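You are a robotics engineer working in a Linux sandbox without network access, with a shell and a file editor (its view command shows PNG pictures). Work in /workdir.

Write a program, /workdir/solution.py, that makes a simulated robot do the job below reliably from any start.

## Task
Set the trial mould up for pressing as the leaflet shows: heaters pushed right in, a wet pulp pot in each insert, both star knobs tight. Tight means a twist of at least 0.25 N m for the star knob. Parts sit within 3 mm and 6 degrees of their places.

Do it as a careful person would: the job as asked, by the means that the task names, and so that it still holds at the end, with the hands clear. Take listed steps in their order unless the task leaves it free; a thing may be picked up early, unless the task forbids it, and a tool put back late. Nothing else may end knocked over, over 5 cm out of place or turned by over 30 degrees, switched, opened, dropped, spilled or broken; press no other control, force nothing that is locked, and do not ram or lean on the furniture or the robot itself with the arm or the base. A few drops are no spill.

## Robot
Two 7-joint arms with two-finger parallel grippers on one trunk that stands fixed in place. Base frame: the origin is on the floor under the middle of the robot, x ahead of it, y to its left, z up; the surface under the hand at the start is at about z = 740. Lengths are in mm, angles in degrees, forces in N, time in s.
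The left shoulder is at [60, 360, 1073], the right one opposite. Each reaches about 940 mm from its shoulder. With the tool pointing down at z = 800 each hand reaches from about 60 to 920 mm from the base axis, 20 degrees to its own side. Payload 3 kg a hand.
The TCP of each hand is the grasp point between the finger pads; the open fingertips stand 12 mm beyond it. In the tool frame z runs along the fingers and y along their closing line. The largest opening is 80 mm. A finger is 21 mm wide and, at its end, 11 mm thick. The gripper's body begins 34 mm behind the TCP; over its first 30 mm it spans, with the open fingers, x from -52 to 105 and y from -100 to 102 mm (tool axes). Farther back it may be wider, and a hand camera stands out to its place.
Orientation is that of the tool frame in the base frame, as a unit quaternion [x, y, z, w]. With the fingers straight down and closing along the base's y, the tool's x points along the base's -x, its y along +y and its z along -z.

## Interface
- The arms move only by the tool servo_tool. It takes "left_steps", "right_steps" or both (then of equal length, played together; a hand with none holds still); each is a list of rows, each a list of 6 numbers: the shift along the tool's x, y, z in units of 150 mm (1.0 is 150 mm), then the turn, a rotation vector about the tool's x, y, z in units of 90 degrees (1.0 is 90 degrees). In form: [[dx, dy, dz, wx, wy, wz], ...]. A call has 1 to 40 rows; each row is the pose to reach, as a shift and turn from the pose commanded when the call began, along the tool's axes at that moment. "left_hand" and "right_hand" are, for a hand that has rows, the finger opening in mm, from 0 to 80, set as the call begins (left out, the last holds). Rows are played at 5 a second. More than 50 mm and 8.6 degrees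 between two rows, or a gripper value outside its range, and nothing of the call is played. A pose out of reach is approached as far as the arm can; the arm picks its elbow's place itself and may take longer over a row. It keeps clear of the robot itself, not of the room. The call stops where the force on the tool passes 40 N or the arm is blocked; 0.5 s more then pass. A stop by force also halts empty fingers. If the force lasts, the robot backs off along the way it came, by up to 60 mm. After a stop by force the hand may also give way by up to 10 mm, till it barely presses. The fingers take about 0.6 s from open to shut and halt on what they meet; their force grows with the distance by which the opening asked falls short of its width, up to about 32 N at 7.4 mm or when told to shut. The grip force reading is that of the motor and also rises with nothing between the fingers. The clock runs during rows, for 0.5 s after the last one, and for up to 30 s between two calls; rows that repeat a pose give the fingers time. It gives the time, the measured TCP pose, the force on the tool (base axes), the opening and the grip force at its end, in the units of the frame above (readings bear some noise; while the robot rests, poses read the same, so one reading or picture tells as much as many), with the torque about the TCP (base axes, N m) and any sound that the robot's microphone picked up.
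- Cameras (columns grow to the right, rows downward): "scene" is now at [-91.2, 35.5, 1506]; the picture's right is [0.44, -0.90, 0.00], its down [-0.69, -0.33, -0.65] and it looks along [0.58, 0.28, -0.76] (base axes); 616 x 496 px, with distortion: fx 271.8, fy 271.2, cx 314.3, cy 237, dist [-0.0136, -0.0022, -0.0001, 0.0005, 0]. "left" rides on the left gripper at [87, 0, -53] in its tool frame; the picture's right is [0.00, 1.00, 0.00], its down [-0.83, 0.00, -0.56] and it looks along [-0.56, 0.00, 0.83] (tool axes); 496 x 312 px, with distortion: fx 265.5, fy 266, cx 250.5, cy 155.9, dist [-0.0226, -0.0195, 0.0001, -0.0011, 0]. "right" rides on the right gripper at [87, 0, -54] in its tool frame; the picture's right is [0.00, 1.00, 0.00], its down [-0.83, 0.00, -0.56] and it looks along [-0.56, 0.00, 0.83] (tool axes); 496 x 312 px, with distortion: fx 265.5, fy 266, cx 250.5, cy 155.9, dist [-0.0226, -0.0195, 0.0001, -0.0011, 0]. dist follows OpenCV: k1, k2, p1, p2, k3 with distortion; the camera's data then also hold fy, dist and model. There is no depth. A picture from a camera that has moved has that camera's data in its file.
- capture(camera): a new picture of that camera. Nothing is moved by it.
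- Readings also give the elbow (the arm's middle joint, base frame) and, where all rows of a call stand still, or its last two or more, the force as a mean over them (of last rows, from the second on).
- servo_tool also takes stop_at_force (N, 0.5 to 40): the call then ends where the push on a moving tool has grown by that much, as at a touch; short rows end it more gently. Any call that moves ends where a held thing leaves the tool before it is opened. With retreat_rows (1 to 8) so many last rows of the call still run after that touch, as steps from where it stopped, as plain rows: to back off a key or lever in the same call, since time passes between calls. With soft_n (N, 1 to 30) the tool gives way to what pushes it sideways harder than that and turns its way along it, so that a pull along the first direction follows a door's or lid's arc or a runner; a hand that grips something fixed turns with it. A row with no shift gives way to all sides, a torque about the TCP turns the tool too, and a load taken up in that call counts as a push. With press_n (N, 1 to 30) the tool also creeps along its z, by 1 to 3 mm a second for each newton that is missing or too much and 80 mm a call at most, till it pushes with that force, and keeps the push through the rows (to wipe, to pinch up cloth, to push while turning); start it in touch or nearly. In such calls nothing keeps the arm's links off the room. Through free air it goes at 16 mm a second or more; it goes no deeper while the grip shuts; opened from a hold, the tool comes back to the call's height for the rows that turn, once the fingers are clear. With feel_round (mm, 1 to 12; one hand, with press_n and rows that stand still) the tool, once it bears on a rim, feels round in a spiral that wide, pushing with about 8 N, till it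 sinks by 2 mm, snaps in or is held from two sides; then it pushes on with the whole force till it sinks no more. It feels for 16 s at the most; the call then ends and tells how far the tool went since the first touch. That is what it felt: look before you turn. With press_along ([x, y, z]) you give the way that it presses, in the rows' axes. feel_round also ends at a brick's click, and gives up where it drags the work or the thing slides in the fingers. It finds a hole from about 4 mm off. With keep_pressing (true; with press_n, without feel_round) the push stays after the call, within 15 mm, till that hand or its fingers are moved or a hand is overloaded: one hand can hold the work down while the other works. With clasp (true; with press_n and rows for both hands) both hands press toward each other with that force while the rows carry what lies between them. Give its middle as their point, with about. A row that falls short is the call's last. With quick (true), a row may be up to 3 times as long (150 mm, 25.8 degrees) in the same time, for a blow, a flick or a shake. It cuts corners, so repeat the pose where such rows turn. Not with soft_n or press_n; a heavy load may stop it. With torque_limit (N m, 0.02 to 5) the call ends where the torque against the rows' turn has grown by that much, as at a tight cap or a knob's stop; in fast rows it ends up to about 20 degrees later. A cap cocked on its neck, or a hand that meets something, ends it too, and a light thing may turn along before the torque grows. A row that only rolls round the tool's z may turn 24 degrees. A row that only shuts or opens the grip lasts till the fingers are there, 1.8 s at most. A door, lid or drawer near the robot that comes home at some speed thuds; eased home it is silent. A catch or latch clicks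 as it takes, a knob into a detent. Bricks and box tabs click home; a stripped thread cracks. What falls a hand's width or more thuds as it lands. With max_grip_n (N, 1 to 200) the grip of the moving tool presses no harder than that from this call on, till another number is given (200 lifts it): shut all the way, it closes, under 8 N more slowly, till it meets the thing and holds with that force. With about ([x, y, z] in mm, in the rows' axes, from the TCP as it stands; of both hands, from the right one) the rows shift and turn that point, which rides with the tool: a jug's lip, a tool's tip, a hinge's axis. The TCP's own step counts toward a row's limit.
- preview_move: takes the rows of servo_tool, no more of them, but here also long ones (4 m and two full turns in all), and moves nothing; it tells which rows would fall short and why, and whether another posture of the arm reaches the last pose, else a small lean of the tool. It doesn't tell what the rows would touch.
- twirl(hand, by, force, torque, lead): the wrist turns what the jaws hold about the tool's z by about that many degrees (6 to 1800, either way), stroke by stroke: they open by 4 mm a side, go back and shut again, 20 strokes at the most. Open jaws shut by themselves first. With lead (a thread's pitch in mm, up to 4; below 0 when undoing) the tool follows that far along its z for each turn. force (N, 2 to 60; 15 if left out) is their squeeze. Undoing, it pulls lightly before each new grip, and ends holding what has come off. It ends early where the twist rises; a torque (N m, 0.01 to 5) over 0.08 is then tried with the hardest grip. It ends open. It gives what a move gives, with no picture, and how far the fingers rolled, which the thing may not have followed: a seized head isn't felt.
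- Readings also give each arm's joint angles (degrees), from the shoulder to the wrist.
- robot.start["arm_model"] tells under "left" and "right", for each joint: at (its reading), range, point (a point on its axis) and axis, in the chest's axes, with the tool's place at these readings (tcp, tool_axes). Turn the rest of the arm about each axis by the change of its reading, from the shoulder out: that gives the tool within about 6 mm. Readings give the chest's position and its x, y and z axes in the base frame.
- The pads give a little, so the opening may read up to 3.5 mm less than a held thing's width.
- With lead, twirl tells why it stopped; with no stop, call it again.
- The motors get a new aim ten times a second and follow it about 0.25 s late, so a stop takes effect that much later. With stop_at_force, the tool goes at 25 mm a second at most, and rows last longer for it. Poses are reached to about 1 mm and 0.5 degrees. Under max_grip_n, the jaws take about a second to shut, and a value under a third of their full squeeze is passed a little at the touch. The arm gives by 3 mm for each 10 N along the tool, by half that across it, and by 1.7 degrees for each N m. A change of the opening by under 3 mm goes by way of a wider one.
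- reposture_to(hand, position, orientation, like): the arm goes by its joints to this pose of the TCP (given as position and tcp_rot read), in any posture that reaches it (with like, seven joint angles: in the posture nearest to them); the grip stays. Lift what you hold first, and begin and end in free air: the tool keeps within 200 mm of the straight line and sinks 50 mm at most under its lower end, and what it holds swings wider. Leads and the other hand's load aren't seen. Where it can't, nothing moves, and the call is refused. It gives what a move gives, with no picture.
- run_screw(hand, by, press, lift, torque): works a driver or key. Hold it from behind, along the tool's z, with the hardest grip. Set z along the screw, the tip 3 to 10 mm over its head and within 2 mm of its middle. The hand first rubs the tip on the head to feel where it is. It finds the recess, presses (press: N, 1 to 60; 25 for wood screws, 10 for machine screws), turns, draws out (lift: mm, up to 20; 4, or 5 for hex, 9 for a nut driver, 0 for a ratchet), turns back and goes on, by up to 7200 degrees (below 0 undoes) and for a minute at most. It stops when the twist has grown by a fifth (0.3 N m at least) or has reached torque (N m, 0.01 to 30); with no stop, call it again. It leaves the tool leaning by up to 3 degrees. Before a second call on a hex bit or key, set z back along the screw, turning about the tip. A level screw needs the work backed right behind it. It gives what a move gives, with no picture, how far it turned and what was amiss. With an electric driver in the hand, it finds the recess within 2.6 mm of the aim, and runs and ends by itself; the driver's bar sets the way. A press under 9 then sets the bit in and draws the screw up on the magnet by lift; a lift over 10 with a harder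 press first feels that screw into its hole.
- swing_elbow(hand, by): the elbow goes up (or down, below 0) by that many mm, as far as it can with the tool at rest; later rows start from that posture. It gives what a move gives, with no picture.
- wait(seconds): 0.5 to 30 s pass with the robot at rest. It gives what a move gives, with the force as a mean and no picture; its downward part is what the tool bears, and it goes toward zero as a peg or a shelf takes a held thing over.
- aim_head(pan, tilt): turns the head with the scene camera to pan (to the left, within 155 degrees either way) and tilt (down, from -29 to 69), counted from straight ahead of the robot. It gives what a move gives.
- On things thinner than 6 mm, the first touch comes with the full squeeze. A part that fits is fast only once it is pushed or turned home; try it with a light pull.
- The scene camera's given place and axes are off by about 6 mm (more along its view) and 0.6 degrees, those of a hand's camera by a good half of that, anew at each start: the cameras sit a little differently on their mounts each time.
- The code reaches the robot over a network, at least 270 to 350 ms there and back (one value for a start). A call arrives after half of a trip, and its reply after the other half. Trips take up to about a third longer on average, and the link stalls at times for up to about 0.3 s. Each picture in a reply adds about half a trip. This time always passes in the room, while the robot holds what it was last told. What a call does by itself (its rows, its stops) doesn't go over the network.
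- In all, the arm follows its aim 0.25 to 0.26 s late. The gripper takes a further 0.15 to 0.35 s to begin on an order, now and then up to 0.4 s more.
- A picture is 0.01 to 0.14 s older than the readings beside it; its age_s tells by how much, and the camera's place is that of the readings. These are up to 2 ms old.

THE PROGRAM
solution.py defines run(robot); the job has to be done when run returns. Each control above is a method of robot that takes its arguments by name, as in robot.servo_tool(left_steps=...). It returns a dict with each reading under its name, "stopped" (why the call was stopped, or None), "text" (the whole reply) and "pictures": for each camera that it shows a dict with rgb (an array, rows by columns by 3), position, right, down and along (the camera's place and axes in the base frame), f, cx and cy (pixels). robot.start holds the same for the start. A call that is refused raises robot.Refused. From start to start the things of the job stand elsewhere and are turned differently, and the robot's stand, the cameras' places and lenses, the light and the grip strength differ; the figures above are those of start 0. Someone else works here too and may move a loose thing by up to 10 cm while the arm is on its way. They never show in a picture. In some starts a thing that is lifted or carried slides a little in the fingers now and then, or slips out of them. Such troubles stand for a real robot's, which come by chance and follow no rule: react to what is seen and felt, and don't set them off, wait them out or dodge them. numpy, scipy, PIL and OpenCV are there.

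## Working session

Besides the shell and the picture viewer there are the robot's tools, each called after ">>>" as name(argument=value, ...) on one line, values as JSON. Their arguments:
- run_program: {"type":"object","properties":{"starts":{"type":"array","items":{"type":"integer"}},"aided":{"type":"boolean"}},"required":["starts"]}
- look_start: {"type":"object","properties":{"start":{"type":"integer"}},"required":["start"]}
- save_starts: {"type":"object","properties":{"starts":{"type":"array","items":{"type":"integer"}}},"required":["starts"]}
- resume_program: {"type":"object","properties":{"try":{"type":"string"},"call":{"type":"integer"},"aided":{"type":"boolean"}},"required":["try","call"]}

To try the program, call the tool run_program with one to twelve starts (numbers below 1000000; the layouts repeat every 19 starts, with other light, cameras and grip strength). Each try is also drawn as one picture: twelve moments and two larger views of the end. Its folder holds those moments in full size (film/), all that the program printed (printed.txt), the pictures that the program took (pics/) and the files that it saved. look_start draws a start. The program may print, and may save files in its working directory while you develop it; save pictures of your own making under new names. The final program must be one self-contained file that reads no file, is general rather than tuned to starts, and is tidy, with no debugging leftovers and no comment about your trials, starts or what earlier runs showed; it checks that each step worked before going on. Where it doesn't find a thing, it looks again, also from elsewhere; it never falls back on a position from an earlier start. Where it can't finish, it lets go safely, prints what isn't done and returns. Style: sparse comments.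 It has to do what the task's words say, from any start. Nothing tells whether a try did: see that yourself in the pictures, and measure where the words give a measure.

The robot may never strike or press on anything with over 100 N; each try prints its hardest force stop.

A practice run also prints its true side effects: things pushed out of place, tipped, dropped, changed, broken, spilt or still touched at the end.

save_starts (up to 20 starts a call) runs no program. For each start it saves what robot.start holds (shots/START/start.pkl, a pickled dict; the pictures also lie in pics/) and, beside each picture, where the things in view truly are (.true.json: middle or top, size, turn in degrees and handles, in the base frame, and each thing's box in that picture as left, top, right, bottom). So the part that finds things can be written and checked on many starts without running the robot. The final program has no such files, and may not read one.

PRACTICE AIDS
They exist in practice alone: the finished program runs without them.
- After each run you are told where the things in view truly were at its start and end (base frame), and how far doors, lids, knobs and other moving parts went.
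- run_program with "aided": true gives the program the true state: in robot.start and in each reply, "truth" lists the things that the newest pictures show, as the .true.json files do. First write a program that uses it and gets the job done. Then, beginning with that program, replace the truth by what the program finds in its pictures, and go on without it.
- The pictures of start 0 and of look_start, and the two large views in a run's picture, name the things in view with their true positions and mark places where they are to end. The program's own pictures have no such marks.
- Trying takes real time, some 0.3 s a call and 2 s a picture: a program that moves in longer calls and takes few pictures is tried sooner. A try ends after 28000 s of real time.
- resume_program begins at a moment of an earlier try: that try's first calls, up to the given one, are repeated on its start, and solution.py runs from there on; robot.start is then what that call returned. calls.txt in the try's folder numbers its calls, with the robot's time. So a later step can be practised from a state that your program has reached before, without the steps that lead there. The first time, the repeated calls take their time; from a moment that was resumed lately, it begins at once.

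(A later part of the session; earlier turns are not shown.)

```bash
cd /workdir; cat src/b_*.py src/c_*.py
```

```text
# ---------------------------------------------------------------- pictures

def edge_field(tone, blur):
    """Edge strength (0 to 1) and doubled gradient angle, as complex numbers."""
    down, across = np.gradient(cv2.GaussianBlur(tone, (0, 0), blur), axis=(0, 1))
    field = ((down + 1j * across) ** 2).sum(-1)
    return (field / (np.abs(field) + 0.03 ** 2)).astype(np.complex64)


class View:
    """A hand camera's picture, placed by the tool's pose and the camera's mount."""

    def __init__(self, picture, tcp, axes, opening, mount):
        self.rgb = cv2.GaussianBlur(picture["rgb"].astype(np.float32), (0, 0), 0.5)
        self.height, self.width = self.rgb.shape[:2]
        self.focal = vec(picture["f"], picture.get("fy", picture["f"]))
        self.middle = vec(picture["cx"], picture["cy"])
        self.dist = picture.get("dist", [0.0] * 5)
        self.tcp, self.tool, self.opening = tcp, axes, opening
        self.place(mount)

    def place(self, mount):
        self.eye = self.tcp + self.tool @ mount[0]
        self.axes = self.tool @ mount[1]
        self.clear = np.ones((self.height, self.width), np.uint8)
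        for side in (-1, 1):
            for inner, outer, back, front in ((0, 16, -14, 13), (4, 29, -36, -8)):
                box = corners((-11.5, side * (self.opening / 2 + inner - 1), back),
                              (11.5, side * (self.opening / 2 + outer), front))
                self.paint(self.clear, self.tcp + box @ self.tool.T)

    def set_tint(self, tint):
        """Lightness, and redness and blueness against green, all relative to the table."""
        red, green, blue = np.moveaxis(np.log(self.rgb + 6) - tint.astype(np.float32), -1, 0)
        self.tone = np.dstack([green, red - green, blue - green])
        self.fields = [np.dstack([f.real, f.imag]) for f in (edge_field(self.tone, blur) for blur in (0.7, 1.4))]

    def support(self, points, tangents):
        """How well the picture's edges run along a model's (1 at best), and the share in sight."""
        pixels = self.project(points)
        du, dv = (self.project(points + 0.2 * tangents) - pixels).T
        doubled = 2 * np.arctan2(du, dv)
        field = self.fields[norm(points[0] - self.eye) < 190]
        agreement = -(self.sample(field, pixels) * np.c_[np.cos(doubled), np.sin(doubled)]).sum(1)
        facing = tangents.any(1)
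        seen = self.sees(points) & facing
        return agreement[seen].sum() / max(seen.sum(), 1), seen.sum() / max(facing.sum(), 1)

    def paint(self, mask, solid):
        """Clears the mask where the hull of some points is, as far as it lies before the camera."""
        depth = (solid - self.eye)[:, None] @ self.axes[:, 2:] - 10
        ahead = depth.ravel() > 0
        before, behind = solid[ahead, None], solid[~ahead]
        cuts = before + (behind - before) * depth[ahead] / (depth[ahead] - depth[~ahead, 0])
        if ahead.any():
            pixels = self.project(np.vstack([solid[ahead], *cuts]))
            cv2.fillConvexPoly(mask, cv2.convexHull(pixels.astype(np.int32)), 0)

    def project(self, points):
        q = (points - self.eye) @ self.axes
        depth = np.maximum(q[..., 2], 1.0)
        x, y = q[..., 0] / depth, q[..., 1] / depth
        k1, k2, p1, p2, k3 = self.dist
        damping = 1.6 / np.maximum(x * x + y * y, 1.6)  # The lens model holds only within the picture.
        r2 = (x * x + y * y) * damping
        gain = 1 + r2 * (k1 + r2 * (k2 + r2 * k3)) + 2 * damping * (p2 * x + p1 * y)
        return np.stack([x * gain + p2 * r2, y * gain + p1 * r2], -1) * self.focal + self.middle

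    def ray(self, pixel):
        matrix = np.array([[self.focal[0], 0, self.middle[0]], [0, self.focal[1], self.middle[1]], [0, 0, 1]])
        x, y = cv2.undistortPoints(vec(*pixel).reshape(1, 1, 2), matrix, vec(*self.dist)).ravel()
        return self.axes @ vec(x, y, 1)

    def on_level(self, pixel, z):
        ray = self.ray(pixel)
        return self.eye + ray * (z - self.eye[2]) / min(ray[2], -1e-3)

    def sample(self, image, pixels, smooth=cv2.INTER_LINEAR):
        flat = pixels.ndim == 2
        grid = np.clip(pixels[None] if flat else pixels, -9, 2000).astype(np.float32)
        out = cv2.remap(image, grid[..., 0], grid[..., 1], smooth, borderMode=cv2.BORDER_REPLICATE)
        return out[0] if flat else out

    def sees(self, points, mask=None):
        pixels = self.project(points)
        inside = (pixels > 2).all(-1) & (pixels < (self.width - 3, self.height - 3)).all(-1)
        return inside & (self.sample(self.clear if mask is None else mask, pixels, cv2.INTER_NEAREST) > 0)

    def colour(self, points):
        return self.sample(self.rgb, self.project(points))

    def edges(self, points, tangents, reach):
        """The picture's edges within `reach` pixels of model edges: places, normals, validity."""
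        pixels = self.project(points)
        along = self.project(points + 0.2 * tangents) - pixels
        along /= np.linalg.norm(along, axis=1, keepdims=True) + 1e-9
        normal = np.c_[-along[:, 1], along[:, 0]]
        offsets = np.arange(-reach - 1, reach + 1.01, 0.25)
        line = pixels[:, None] + offsets[:, None] * normal[:, None]
        profile = sum(self.sample(self.rgb, line + k * along[:, None], cv2.INTER_CUBIC) for k in (-0.7, 0, 0.7)) / 3
        slope = np.linalg.norm(profile[:, 4:] - profile[:, :-4], axis=2)
        offsets = offsets[2:-2]
        peaks = (slope[:, 1:-1] >= slope[:, :-2]) & (slope[:, 1:-1] > slope[:, 2:])
        score = slope[:, 1:-1] * peaks * np.exp(-0.5 * (offsets[1:-1] / reach) ** 2)
        rows, best = np.arange(len(points)), score.argmax(1) + 1
        before, peak, after = slope[rows, best - 1], slope[rows, best], slope[rows, best + 1]
        shift = offsets[best] + 0.125 * (before - after) / np.minimum(before - 2 * peak + after, -1e-6)
        return pixels + shift[:, None] * normal, normal, score.max(1) > 5


def fit_edges(views, model, guess, spread, reaches=(4, 2, 1.5), masks=None):
    """Moves a model's edges onto the pictures' edges.

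    model(view, parameters) gives points and tangents (zero where hidden); spread is the guess's uncertainty.
    Returns the parameters, the share of the visible edges that fit, and their number."""
    guess = vec(*guess)
    best, share, count = guess, 0.0, 0
    for reach in reaches:
        matches, visible = [], 0
        for i, view in enumerate(views):
            points, tangents = model(view, best)
            found, normal, valid = view.edges(points, tangents, reach)
            seen = view.sees(points, masks and masks[i]) & tangents.any(1)
            visible += seen.sum()
            matches.append((view, valid & seen, found[valid & seen], normal[valid & seen]))
        if sum(len(m[2]) for m in matches) < 6:
            return best, 0.0, 0

        def misfit(p):
            return np.concatenate([((view.project(model(view, p)[0][used]) - found) * normal).sum(1)
                                   for view, used, found, normal in matches])

        def cost(p):
            error, scale = misfit(p), 0.3 * reach
            robust = np.sign(error) * scale * np.sqrt(np.log1p((error / scale) ** 2))
            return np.r_[robust, (p - guess) / spread]

        best = guess + least_squares(lambda d: cost(guess + d), best - guess, max_nfev=15).x
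        count = int((np.abs(misfit(best)) < 1.0).sum())
        share = count / visible
    return best, share, count


def table_tint(views):
    points = Grid(vec(560, 250, TABLE), (180, 420), 8).points
    tones = np.log(np.vstack([view.colour(points)[view.sees(points)] for view in views]) + 6)
    return np.median(tones - tones[:, 1:2], axis=0) + np.median(tones[:, 1])


COLOURS = {
    "table": lambda light, red, blue: (abs(red + blue) < 0.10) & (abs(red - blue) < 0.08),
    "brass": lambda light, red, blue: (red - blue > 0.33) & (blue < -0.14) | (light > 0.55) & (blue < -0.06) & (red > -0.05),
    "pulp": lambda light, red, blue: (abs(red - 0.17) < 0.07) & (abs(blue) < 0.045) & (light > -0.4),
    "beige": lambda light, red, blue: (abs(red - 0.17) < 0.08) & (abs(red - blue - 0.23) < 0.08),
    "blue": lambda light, red, blue: (blue > 0.2) & (blue - red > 0.3),
    "green": lambda light, red, blue: (red < -0.17) & (blue < -0.12),
    "red": lambda light, red, blue: (red > 0.33) & (blue > -0.1),
    "pale": lambda light, red, blue: (abs(red - 0.13) < 0.09) & (abs(blue - 0.08) < 0.1) & (red + blue > 0.11) & (light > -0.35),
    "steel": lambda light, red, blue: (abs(red - 0.11) < 0.09) & (blue > 0.03) & (blue < 0.2) & (red - blue < 0.07),
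    "black": lambda light, red, blue: (light < -0.2) & (red + blue > 0.07) & (abs(red - blue) < 0.25),
}


def coloured(tone, colour):
    return COLOURS[colour](*np.moveaxis(tone, -1, 0))


class Grid:
    """Level raster, with x along its rows and y along its columns."""

    def __init__(self, centre, half, step):
        self.step = step
        x, y = (c + np.arange(-h, h + 1e-6, step) for c, h in zip(centre, np.broadcast_to(half, 2)))
        self.points = np.stack(np.broadcast_arrays(x[:, None], y[None], centre[2]), -1).astype(float)

    def total(self, field, offsets, weights=None):
        """At each cell, the weighted sum of a field over a pattern of offsets."""
        cells = np.rint(offsets[:, :2] / self.step).astype(int)
        rim = np.abs(cells).max()
        padded = np.pad(field, rim)
        rows, columns = field.shape
        out = np.zeros_like(field)
        for k, (i, j) in enumerate(cells + rim):
            part = padded[i:i + rows, j:j + columns]
            out += part if weights is None else part * weights[k]
        return out

    def peaks(self, score, least, apart):
        size = 2 * int(apart / self.step) + 1
        cells = np.argwhere((score >= least) & (score == ndimage.maximum_filter(score, size)))
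        return sorted(map(tuple, cells), key=lambda cell: -score[cell])


class Level:
    """A picture laid out on a level plane, where patterns of edges and colours are sought."""

    def __init__(self, view, grid):
        self.grid = grid
        self.seen = view.sees(grid.points).astype(np.float32)
        self.tone = view.sample(view.tone, view.project(grid.points))
        self.edge = self.seen * edge_field(self.tone, 0.9)

    def blank(self, view, solid):
        """Leaves out what a known solid covers."""
        mask = np.ones_like(view.clear)
        view.paint(mask, solid)
        outside = view.sees(self.grid.points, mask)
        self.seen *= outside
        self.edge *= outside

    def edge_score(self, points, tangents):
        """How well edges run along the pattern (1 at best), and the share of it in sight."""
        weights = (-(tangents[:, 0] - 1j * tangents[:, 1]) ** 2).astype(np.complex64)
        seen = self.grid.total(self.seen, points)
        return self.grid.total(self.edge, points, weights).real / np.maximum(seen, 1), seen / len(points)

    def colour_score(self, points, colour):
        hits = self.grid.total(coloured(self.tone, colour) * self.seen, points)
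        return hits / np.maximum(self.grid.total(self.seen, points), 1)


NOMINAL_MOUNT = (vec(86.6, 0, -53.5), turn(-34.3 * EY) @ np.c_[EY, -EX, EZ])
PAD_FACE, PAD_TIP, PAD_BACK, PAD_OUTER, FINGER_OUTER = 9.0, 10.5, -4.7, 9.4, 14.4


def finger_edges(opening, extra):
    edges = []
    for side in (-1, 1):
        def point(out, z):
            return PAD_FACE, side * (opening / 2 + extra + out), z
        edges += [segment(point(PAD_OUTER, PAD_BACK + 3), point(PAD_OUTER, PAD_TIP - 2), 8),
                  segment(point(FINGER_OUTER, PAD_BACK + 3), point(FINGER_OUTER, PAD_TIP - 2), 5),
                  segment(point(2.5, PAD_TIP), point(PAD_OUTER - 1, PAD_TIP), 7),
                  segment(point(6.5, PAD_BACK), point(PAD_OUTER - 1, PAD_BACK), 3)]
    return join(edges)


def rough_camera_shift(views):
    """Slides a pattern of dark pads and light fingers over the pictures."""
    y, z = np.meshgrid(np.arange(-80, 80.1, 0.5), np.arange(-22, 32.1, 0.5))
    plane = np.stack([np.full_like(y, PAD_FACE), y, z], -1)
    sums = [cv2.integral(np.log(view.colour(view.tcp + plane @ view.tool.T).mean(-1) + 10)) for view in views]
    dy, dz = np.meshgrid(np.arange(-11, 11.1, 0.5), np.arange(-13, 13.1, 0.5))

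    def contrast(table, opening, stretch):
        def mean(y0, y1, z0, z1):
            a, b = (np.rint((v + dy + 80) * 2).astype(int) for v in np.sort((opening / 2 + vec(y0, y1)) * stretch))
            c, d = (np.rint((v + dz + 22) * 2).astype(int) for v in (z0, z1))
            return (table[d, b] - table[d, a] - table[c, b] + table[c, a]) / ((b - a) * (d - c))
        low, high = PAD_BACK, PAD_TIP
        return (2 * (mean(10, 14, low + 1, high - 1) - mean(6, 9.5, low + 1, high - 1))
                + mean(7, 9.5, low - 3, low - 0.5) - mean(7, 9.5, low + 0.5, low + 3)
                + np.maximum(mean(2, 9, high + 0.5, high + 3) - mean(2, 9, high - 3, high - 0.5), 0))

    scales = np.arange(0.88, 1.121, 0.01)
    scores = np.array([sum(contrast(table, view.opening, side * scale) for view, table in zip(views, sums)
                           for side in (-1, 1)) for scale in scales])
    k, row, column = np.unravel_index(scores.argmax(), scores.shape)
    pad = vec(PAD_FACE, 0, (PAD_TIP + PAD_BACK) / 2)
    return (pad - NOMINAL_MOUNT[0]) - (pad + vec(0, dy[row, column], dz[row, column]) - NOMINAL_MOUNT[0]) / scales[k]


def calibrate(views):
    """The camera's true mount, from the fingers in pictures placed with the nominal one."""
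    place, axes = NOMINAL_MOUNT

    def model(view, p):
        points, tangents = finger_edges(view.opening, p[6])
        back = turn(p[3:6])
        return view.tcp + (place + (points - place - p[:3]) @ back) @ view.tool.T, tangents @ back @ view.tool.T

    p, share, _ = fit_edges(views, model, np.r_[rough_camera_shift(views), 0, 0, 0, 0],
                            vec(3, 3, 3, 0.3, 0.3, 0.3, 0.1), (3, 2, 1.5), [np.ones_like(v.clear) for v in views])
    DBG.log("calib", p, share)  #DBG
    return (place + p[:3], turn(p[3:6]) @ axes) if share > 0.6 else None
```

```bash
cd /workdir; cat src/d_find.py
```

```text
# ---------------------------------------------------------------- parts

@dataclass(frozen=True)
class Kind:
    name: str
    count: int
    radius: float         # half of what the fingers hold
    height: float
    grip: float           # TCP above the part's place
    opening: float
    flanks: tuple = ()    # straight runs of a turned part: from (along, radius) to (along, radius)
    arcs: tuple = ()      # (along, radius) of the edges round it
    rims: tuple = ()      # radii of the round edges on its top
    colours: tuple = ()   # (radius, colour) on its top
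    body: tuple = ()      # (along, colour) of the middle of its coloured side


HEATER = Kind("heater", 3, 9, 9, 3.5, 36, ((-13, 8.87, 12.7, 8.87), (13, 6, 82, 6)),
              ((-8.14, 9.22), (-4.35, 9.22), (12.7, 8.87), (82.1, 5.5)))
SENSOR = Kind("sensor", 1, 7.5, 38, 28, 36, ((0, 3, 11, 3), (15, 7.4, 38, 7.4)), ((0, 2.8), (15, 7), (38, 6.8)),
              (6.8,), ((3.5, "green"),), (26.5, "green"))
INSERT = Kind("insert", 3, 26, 40, 30, 72, ((0, 26, 40, 26),), ((0, 25.6), (40, 25.6)),
              (20, 25.6), ((23, "brass"), (16, "brass")), (20, "brass"))
POT = Kind("pot", 3, 24, 32, 31, 66, ((0, 13.6, 29, 19.9), (29, 23.6, 32, 23.6)), ((0, 13.3), (32, 23.6)),
           (18.2, 23.6), ((21.2, "pulp"),), (20, "beige"))
SLEEVE = Kind("sleeve", 2, 12.5, 36, 30, 45, ((0, 12.2, 36, 12.2),), ((0, 12), (36, 12)),
              (8.1, 12), ((10, "blue"),), (18, "blue"))
PLATE = Kind("punch plate", 1, 24, 0, -6.5, 62)
KNOB = Kind("star knob", 2, 19, 17, 14, 56, ((0, 19, 17, 19),), (), (4.4, 8.6), ((6.5, "brass"), (13, "black")))
ROUND = SENSOR, INSERT, POT, SLEEVE, KNOB

CRADLED, FALLEN = (24.0, 0.0), (9.0, 2.0)  # a heater's height and pitch
PUNCHES, PUNCH_DEPTH, PUNCH_TIP = (-64, 0, 64), 39.0, 10.5


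@dataclass(eq=False)
class Part:
    """`place` is a round part's foot, a heater's head, or the middle of the plate's top face."""
    kind: Kind
    place: np.ndarray
    yaw: float = 0.0
    pitch: float = 0.0
    roll: float = 0.0
    score: float = 1.0

    @property
    def axes(self):
        return Rotation.from_euler("ZYX", (self.yaw, self.pitch, self.roll), degrees=True).as_matrix()

    @property
    def axis(self):
        return self.axes[:, 2 if self.kind in ROUND else 0]

    @property
    def middle(self):
        return self.place + self.axis * (self.kind.height / 2 if self.kind in ROUND else 0)

    @property
    def tipped(self):
        return self.axes[2, 2] < 0.85

    @property
    def upside_down(self):
        return self.axes[2, 2] < -0.7

    def end_for_end(self):
        return replace(self, place=self.place + self.kind.height * self.axis, yaw=self.yaw + 180, pitch=180 - self.pitch)

    def rings(self, margin=0.0, spacing=100.0):
        u, v = (self.axes[:, :2] if self.kind in ROUND else self.axes[:, 1:]).T
        stations = [station for a, ra, b, rb in self.kind.flanks
                    for station in np.linspace((a - margin, ra), (b + margin, rb), int((b - a) / spacing) + 2)]
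        return np.vstack([circle(self.place + along * self.axis, r + margin, 8 + 4 * int(r / 6), u, v)[0]
                          for along, r in stations])

    def solid(self, margin=0.0):
        """Points whose hull holds the part."""
        if self.kind is not PLATE:
            return self.rings(margin)
        x, y = 126 + margin, 24 + margin
        tips = corners((-77, -PUNCH_TIP, -PUNCH_DEPTH), (77, PUNCH_TIP, -PUNCH_DEPTH))
        return self.place + np.vstack([corners((-x, -y, -10 - margin), (x, y, margin)), tips]) @ self.axes.T

    def top(self):
        """Points all over the part's upper side."""
        if self.kind is HEATER or self.kind in ROUND and self.tipped:
            return self.rings(spacing=8)
        if self.kind is PLATE:
            face = Grid(np.zeros(3), (126, 24), 6).points.reshape(-1, 3)
            tips = [circle(vec(x, 0, -PUNCH_DEPTH), PUNCH_TIP, 8)[0] for x in PUNCHES]
            points = np.vstack([face, face - 10 * EZ, *tips])
        else:
            points = np.vstack([circle(self.kind.height * EZ, r, int(1.5 * r) + 4)[0]
                                for r in np.arange(self.kind.radius, 0, -7)])
        return self.place + points @ self.axes.T

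    @property
    def floor(self):
        return BASE_TOP if self.solid()[:, 2].min() > BASE_TOP - 10 else TABLE

    def resting(self, floor=TABLE):
        return replace(self, place=self.place + (floor - self.solid()[:, 2].min()) * EZ)


def ranked(parts):
    return sorted(parts, key=lambda part: -part.score)


def best_of(parts):
    return max(parts, key=lambda part: part.score, default=None)


def distinct(parts, apart):
    kept = []
    for part in ranked(parts):
        if all(norm((part.middle - other.middle)[:2]) > apart for other in kept):
            kept.append(part)
    return kept


def field_of_view(view, z, step, reach=330):
    """A raster over what a picture shows of a level, out to `reach` from under the camera."""
    coarse = Grid(at_height(view.eye, z), reach, 10).points
    shown = coarse[view.sees(coarse) & (np.linalg.norm((coarse - view.eye)[..., :2], axis=-1) < reach)]
    low, high = (shown.min(0), shown.max(0)) if len(shown) else (coarse[0, 0], coarse[0, 0])
    return Grid((low + high) / 2, (high - low)[:2] / 2 + 20, step)


def rim_edges(kind, foot):
    return join([circle(foot + kind.height * EZ, r, 16 + int(r)) for r in kind.rims])


def hollow(view, insert):
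    """Whether a picture shows the cavity in an insert's top, and not its closed foot."""
    top = insert.place + INSERT.height * insert.axis
    rings = (circle(top, r, 24, *insert.axes[:, :2].T)[0] for r in (23, 17))
    rim, wall = (view.sample(view.tone, view.project(ring))[:, 0] for ring in rings)
    return np.median(abs(rim - wall)) > 0.13


def find_round(view, kind, foot=TABLE, around=None, span=20, least=0.68):
    """Upright parts of a kind with their foot at a given height."""
    top, step = foot + kind.height, 1.0 if kind.radius < 20 else 1.5
    grid = field_of_view(view, top, step) if around is None else Grid(at_height(around, top), span + 30, step)
    level = Level(view, grid)
    colour = np.mean([level.colour_score(circle(0, r, 16)[0], c) for r, c in kind.colours], axis=0)
    if colour.max() < 0.6:
        return []
    edge, seen = level.edge_score(*rim_edges(kind, np.zeros(3)))
    score = edge * np.minimum(colour / 0.8, 1) * (colour > 0.6) * (seen > 0.6) * np.sqrt(seen)
    parts = [Part(kind, at_height(grid.points[cell], foot), score=float(score[cell]))
             for cell in grid.peaks(score, least, 8)]
    parts = [part for part in parts if kind is not INSERT or hollow(view, part)]
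    return [p for p in distinct(parts, max(1.6 * kind.radius, 24)) if around is None or norm((p.place - around)[:2]) < span]


def refine_round(views, part):
    place, share, _ = fit_edges(views, lambda view, p: rim_edges(part.kind, at_height(p, part.place[2])),
                                part.place[:2], 3.0, (3, 1.5))
    return Part(part.kind, at_height(place, part.place[2]), score=share)


def facing_frame(view, point, axis):
    """Across an axis as the camera sees it, and from the axis toward the camera."""
    side = np.cross(axis, view.eye - point)
    side /= norm(side)
    return side, np.cross(side, axis)


def outline(view, part, length=np.inf):
    """The edges of a turned part that lies on its side, up to a length along it."""
    kind, axis = part.kind, part.axis
    side, front = facing_frame(view, part.place, axis)
    distance, along = (view.eye - part.place) @ np.c_[front, axis]
    edges = []
    for (a, ra, b, rb), sign in product(kind.flanks, (-1, 1)):
        ahead = (ra + (rb - ra) * (along - a) / (b - a)) / distance
        if b < length:
            out = sign * np.sqrt(max(1 - ahead ** 2, 0)) * side + np.clip(ahead, -1, 1) * front
            points, tangents = segment(part.place + (a + 1) * axis + ra * out, part.place + (b - 1) * axis + rb * out,
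                                       min(14, int((b - a) / 2.5) + 1))
            edges.append((points, tangents * (abs(ahead) < 0.9)))
    angles = np.radians(np.linspace(-60, 60, 9))[:, None]
    edges += [(part.place + station * axis + r * (np.cos(angles) * front + np.sin(angles) * side),
               np.cos(angles) * side - np.sin(angles) * front) for station, r in kind.arcs if station < length]
    points, tangents = join(edges)
    ends = (part.place + kind.height * axis, axis, kind.rims), (part.place, -axis, kind.arcs[0][1:])
    for end, out, radii in ends if kind.rims else ():
        height, depth = (view.eye - end) @ out, (end - points) @ out
        if height > 0:
            crossing = points + (view.eye - points) * (depth / (depth + height))[:, None]
            tangents[(depth > 0.1) & (np.linalg.norm(crossing - end, axis=1) < radii[-1])] = 0
        ring, around = join([circle(end, r, 16, side, front) for r in radii])
        points, tangents = join([(points, tangents), (ring, around * (height > 0.3 * distance))])
    return points, tangents


def refine_lying(view, part, spread, length=np.inf, reaches=(3, 2, 1.5)):
    """Fits place, yaw and pitch, within the given uncertainties."""
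    p, share, _ = fit_edges([view], lambda _, q: outline(view, Part(part.kind, q[:3], *q[3:]), length),
                            (*part.place, part.yaw, part.pitch), vec(*spread), reaches)
    return Part(part.kind, p[:3], *p[3:], score=share)


def blobs(view, mask, z, least, most):
    """The middle pixels of patches whose area, if they are at the height z, is within bounds."""
    _, _, stats, centres = cv2.connectedComponentsWithStats(mask * view.clear)
    for area, pixel in zip(stats[1:, cv2.CC_STAT_AREA], centres[1:]):
        distance = norm(view.on_level(pixel, z) - view.eye)
        if distance < 480 and least < area * (distance / view.focal[0]) ** 2 < most:
            yield pixel


def rate_heater(view, heater, length=np.inf):
    score, seen = view.support(*outline(view, heater, length))
    front = facing_frame(view, heater.place, heater.axis)[1]
    tone = view.sample(view.tone, view.project(heater.place + 9 * front + vec(-6.3, 0, 4, 8)[:, None] * heater.axis))
    white = coloured(tone[1:], "pale") & (tone[1:, 0] > tone[0, 0] + 0.15)
    return float(score * seen * white.mean())


def find_heaters(view, floor=TABLE):
    """Heaters, by their red bands. Only from close by do their height and pitch show."""
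    def guess(yaw, height, pitch):
        z = floor + height
        front = facing_frame(view, view.on_level(band, z + 6), heading(yaw))[1]
        heater = Part(HEATER, view.on_level(band, z + 7 * front[2]) - 7 * front + 6.3 * heading(yaw), yaw, pitch)
        return replace(heater, score=rate_heater(view, heater))

    found, redness = [], view.tone[..., 1]
    bands = coloured(view.tone, "red") & (redness > 0.6 * ndimage.maximum_filter(redness, 13))
    bands = cv2.morphologyEx(bands.astype(np.uint8), cv2.MORPH_CLOSE, np.ones((7, 7)))
    rests = (CRADLED, FALLEN) if floor == TABLE else (FALLEN,)
    for band in blobs(view, bands, floor + 30, 9, 170):
        rough = best_of(guess(yaw, *rests[0]) for yaw in range(-180, 180, 6))
        if rough.score < 0.2:
            continue
        close = norm(rough.place - view.eye) < 185
        guesses = [best_of(guess(rough.yaw + yaw, *attitude) for yaw in range(-9, 10, 3))
                   for attitude in (product((9, 17, 25, 33), (-10, 0, 10)) if close else rests)]
        if close:
            best = best_of(refine_lying(view, heater, (5, 5, 6, 4, 6)) for heater in ranked(guesses)[:3])
            for height, pitch in rests:
                if abs(best.place[2] - floor - height) < 4.5 and abs(best.pitch - pitch) < 4:
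                    place = view.on_level(view.project(best.place), floor + height)
                    best = refine_lying(view, Part(HEATER, place, best.yaw, pitch), (3, 3, 0.1, 3, 0.1))
        else:
            fits = [refine_lying(view, heater, (3, 3, 0.1, 3, 0.1)) for heater in guesses]
            best = max(fits, key=lambda fit: rate_heater(view, fit) + 0.05 * (fit is fits[0]))
        found.append(replace(best, score=rate_heater(view, best)))
    return distinct([heater for heater in found if heater.score > 0.35], 15)


def rate_lying(view, part):
    return replace(part, score=float(np.prod(view.support(*outline(view, part)))))


def follow_outline(view, part, twist=3):
    """A round part as a picture shows it from the side, near where it is thought to be."""
    nearby = (rate_lying(view, replace(part, place=place)) for place in Grid(part.place, 6, 2).points.reshape(-1, 3))
    part = refine_lying(view, best_of(nearby), (4, 4, 0.1, twist, 0.1), reaches=(4, 2.5, 1.5))
    slant = (view.eye - part.middle) @ part.axis / norm(view.eye - part.middle)
    if part.kind is INSERT and abs(slant) > 0.38:
        facing = part if slant > 0 else part.end_for_end()
        part = facing if hollow(view, facing) else facing.end_for_end()
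    return rate_lying(view, part)


def find_lying(view, kind, floor=TABLE):
    """Round parts that have fallen over."""
    def guess(yaw, pitch=71.0 if kind is POT else 90.0):
        part = Part(kind, np.zeros(3), yaw, pitch).resting(floor)
        body = part.place + along * part.axis
        return rate_lying(view, replace(part, place=part.place + view.on_level(pixel, body[2]) - body))

    along, colour = kind.body
    found, area = [], 4 * kind.radius * (kind.height - along)
    mask = cv2.morphologyEx(coloured(view.tone, colour).astype(np.uint8), cv2.MORPH_CLOSE, np.ones((3, 3)))
    for pixel in blobs(view, mask, floor + kind.radius, 0.5 * area, 2.4 * area):
        guesses = ranked(best_of(map(guess, range(yaw, yaw + 45, 5))) for yaw in range(0, 360, 45))[:4]
        fits = [follow_outline(view, part, 8) for part in guesses + [guess(0, 180)] * (kind is INSERT)]
        DBG.log("lying", kind.name, [(round(f.yaw), round(f.score, 2)) for f in fits])  #DBG
        found.append(best_of(fits))
    return [part for part in found if part.score > 0.5]


def plate_face():
    border = [segment((-122, y, 0), (122, y, 0), 24) for y in (-23.8, 23.8)]
    border += [segment((x, -21, 0), (x, 21, 0), 8) for x in (-125.7, 125.7)]
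    marks = [circle(vec(x, 0, 0), r, 12) for x, r in ((-110, 8.3), (-64, 4.5), (0, 4.5), (64, 4.5), (110, 8.3))]
    return join(border), join(marks)


def plate_edges(view, p):
    axes = Part(PLATE, p[:3], *p[3:]).axes
    eye = (view.eye - p[:3]) @ axes
    facing = eye / norm(eye)
    border, (marks, tangents) = plate_face()
    edges = [(border[0], border[1] * ((eye[2] > 0) | ((border[0] * eye)[:, 1:2] > 23.7 ** 2))),
             (marks, tangents * (facing[2] > 0.3))]
    for side in (-1, 1):
        lower, tangents = segment((-122, 23.8 * side, -10), (122, 23.8 * side, -10), 16)
        edges.append((lower, tangents * (facing[1] * side > 0.35)))
        for x in PUNCHES:
            out = side * heading(bearing(eye - x * EX) + 90)
            flank, tangents = segment(vec(x, 0, -20) + 15.3 * out, vec(x, 0, -34) + 12 * out, 6)
            rise = (-10 - flank[:, 2:]) / np.maximum(eye[2] - flank[:, 2:], 1e-3)
            past_slab = abs(flank[:, 1:2] + rise * (eye[1] - flank[:, 1:2])) > 25
            edges.append((flank, tangents * past_slab * (abs(eye[1]) > 1.8 * abs(eye[2]))))
    points, tangents = join(edges)
    return p[:3] + points @ axes.T, tangents @ axes.T


def match_pattern(level, pattern, inside, colour, yaws):
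    """The best place and yaw on a level for a pattern of edges around a coloured area."""
    best = 0.0, None, None
    area = (coloured(level.tone, colour) * level.seen).sum() * level.grid.step ** 2
    for yaw in yaws if area > 1500 else ():
        back = turn(yaw * EZ).T
        edge, seen = level.edge_score(pattern[0] @ back, pattern[1] @ back)
        score = edge * np.sqrt(seen) * (seen > 0.55) * level.colour_score(inside @ back, colour)
        cell = np.unravel_index(score.argmax(), score.shape)
        if score[cell] > best[0]:
            best = float(score[cell]), level.grid.points[cell], float(yaw)
    return best


def refine_plate(views, part):
    spread = vec(4, 4, 1, 3, 0.5, 2) if part.tipped else vec(4, 4, 4, 3, 2, 2)
    p, share, count = fit_edges(views, plate_edges, (*part.place, part.yaw, part.pitch, part.roll), spread, (4, 2.5, 1.5))
    return Part(PLATE, p[:3], *p[3:], score=share * min(1, count / 60))


def find_plate(views, keep_out):
    """The punch plate, lying on its punches or tipped onto a long edge; None if it isn't seen."""
    face = np.array([(x, y, 0) for x in range(-100, 101, 40) for y in (-15, 15)], float)
    rim = join([segment((-122, y, 0), (122, y, 0), 24) for y in (-4.6, 4.6)]
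               + [segment((x, -3, 0), (x, 3, 0), 3) for x in (-126, 126)])
    for tipped in (False, True):
        pattern, inside = (rim, face[::2] * EX) if tipped else (join(plate_face()), face)
        guesses = []
        for view in views:
            level = Level(view, field_of_view(view, 786.0 if tipped else 782.0, 2.5))
            for solid in keep_out:
                level.blank(view, solid)
            score, place, yaw = match_pattern(level, pattern, inside, "steel", np.arange(-90, 90, 2.5))
            if score > 0.25 and tipped:
                guesses += [Part(PLATE, place - 14 * heading(a + 90) - 20 * EZ, a, 0, 65, score) for a in (yaw, yaw + 180)]
            elif score > 0.25:
                guesses.append(Part(PLATE, place, yaw, score=score))
        plates = [refine_plate(views, guess) for guess in ranked(guesses)[:6]]
        DBG.log("plates", [(p.place.round(), round(p.score, 2), np.round([p.yaw, p.pitch, p.roll])) for p in plates])  #DBG
        best = best_of(plates)
        if best and best.score > 0.6:
            return best
    return None


def misplacement(view, part):
    """How far from its place a picture shows a part; infinite if it isn't seen near there."""
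    if part.kind is HEATER:
        drawn = [replace(part, place=part.place - out * part.axis) for out in np.arange(-2.0, 72.0)]
        best = max(drawn, key=lambda heater: rate_heater(view, heater, 13))
        best = refine_lying(view, best, (2, 2, 0.1, 0.1, 0.1), 13)
        places = [best.place] if rate_heater(view, best, 13) > 0.4 else []
    elif part.kind is PLATE:
        plate = refine_plate([view], part)
        places = [plate.place] if plate.score > 0.6 and norm(rotvec(plate.axes @ part.axes.T)) < 4 else []
    else:
        places = [refine_round([view], found).place
                  for found in find_round(view, part.kind, part.place[2], part.place, least=0.38)]
    DBG.log("misplaced", part.kind.name, [place - part.place for place in places])  #DBG
    return min((norm(place - part.place) for place in places), default=np.inf)


# ---------------------------------------------------------------- the mould's base

POCKETS, POSTS = (-64.0, 0.0, 64.0), (-110.0, 110.0)
# In the leaflet's order.
SEATS = {HEATER: [(-63.0, y, 764.0) for y in POCKETS], SENSOR: [(-39.0, -32.0, 781.0)],
         INSERT: [(0.0, y, 780.0) for y in POCKETS], POT: [(0.0, y, 794.0) for y in POCKETS],
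         SLEEVE: [(0.0, y, BASE_TOP) for y in POSTS], PLATE: [(0.0, 0.0, 838.0)], KNOB: [(0.0, y, 838.0) for y in POSTS]}


def base_face(pockets):
    edges = [segment((x, -125, -0.7), (x, 125, -0.7), 24) for x in (-49.8, 49.8)]
    edges += [segment((-46, y, -0.7), (46, y, -0.7), 12) for y in (-129.6, 129.6)]
    edges += [circle(vec(x, y, 0), 4.7, 16) for x in (-37, 37) for y in (-116, 116)]
    return join(edges + [circle(vec(0, y, 0), 27.1, 24) for y in pockets])


class Base:
    """The mould's base: x runs along the heater bores, y along the row of pockets."""

    def __init__(self, centre, yaw):
        self.centre, self.yaw = at_height(centre, 0), yaw
        self.fitted, self.seats = [], dict(SEATS)

    def next_seat(self, kind):
        return next(seat for seat in self.seats[kind] if (kind, seat) not in self.fitted)

    def put_off_lanes_near(self, points):
        self.seats[HEATER] = sorted(SEATS[HEATER], key=lambda seat: -sum(norm(self.point(*seat) - p) for p in points))

    def point(self, x, y, z):
        return self.centre + turn(self.yaw * EZ) @ vec(x, y, z)

    def local(self, point):
        return (point - self.centre) @ turn(self.yaw * EZ)

    def underlies(self, point):
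        x, y, _ = self.local(point)
        return abs(x) < 54 and abs(y) < 132

    def parts(self):
        return [Part(kind, self.point(*seat), yaw=self.yaw + 90 * (kind is PLATE)) for kind, seat in self.fitted]

    def solids(self, margin=0.0):
        """What stands on the base."""
        posts = [drum(self.point(0, y, BASE_TOP), 8 + margin, 55 + margin) for y in POSTS]
        return posts + [part.solid(margin) for part in self.parts() if part.kind is not HEATER]

    def block(self, margin=0.0):
        box = corners((-54 - margin, -132 - margin, TABLE), (54 + margin, 132 + margin, BASE_TOP + margin))
        return np.array([self.point(*corner) for corner in box])

    def top(self):
        face = Grid(vec(0, 0, BASE_TOP), (52, 130), 6.5).points.reshape(-1, 3) @ turn(self.yaw * EZ).T + self.centre
        posts = [circle(self.point(0, y, z), r, 8)[0] for y in POSTS for z, r in ((815, 8), (834, 8), (847, 4))]
        return np.vstack([face, *posts, *(part.top() for part in self.parts())])

    def refit(self, views, reaches=(4, 2, 1.5)):
        """Corrects the pose from pictures; False where they don't show the base here."""
        face = base_face([y for y in POCKETS if not any(kind is INSERT and seat[1] == y for kind, seat in self.fitted)])
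        masks = [view.clear.copy() for view in views]
        for view, mask in zip(views, masks):
            for solid in self.solids(2.5):
                view.paint(mask, solid)

        def model(view, p):
            back = turn(p[2] * EZ).T
            return face[0] @ back + vec(p[0], p[1], BASE_TOP + p[3]), face[1] @ back

        p, share, count = fit_edges(views, model, (*self.centre[:2], self.yaw, 0), vec(5, 5, 2, 0.5), reaches, masks)
        DBG.log("base fit", p, round(share, 2), count)  #DBG
        if share < (0.6 if len(views) == 1 else 0.5) or count < 35:
            return False
        shift, twist = vec(p[0], p[1], 0) - self.centre, p[2] - self.yaw
        weight = 1.0 if norm(shift) > 2.5 or abs(twist) > 1 else min(count / 280, 1.0)
        self.centre, self.yaw = self.centre + weight * shift, self.yaw + weight * twist
        return True


def find_base(views, pockets=POCKETS):
    """Candidates for the base's pose, the best first."""
    inside = np.array([(x, y, 0) for x in (-44, 44) for y in range(-100, 101, 25)], float)
    found = [match_pattern(Level(view, field_of_view(view, BASE_TOP, 2.5)), base_face(pockets), inside, "steel",
                           range(-45, 46, 3)) for view in views]
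    return [(place, yaw) for score, place, yaw in sorted(found, key=lambda f: -f[0]) if score > 0.25]
```

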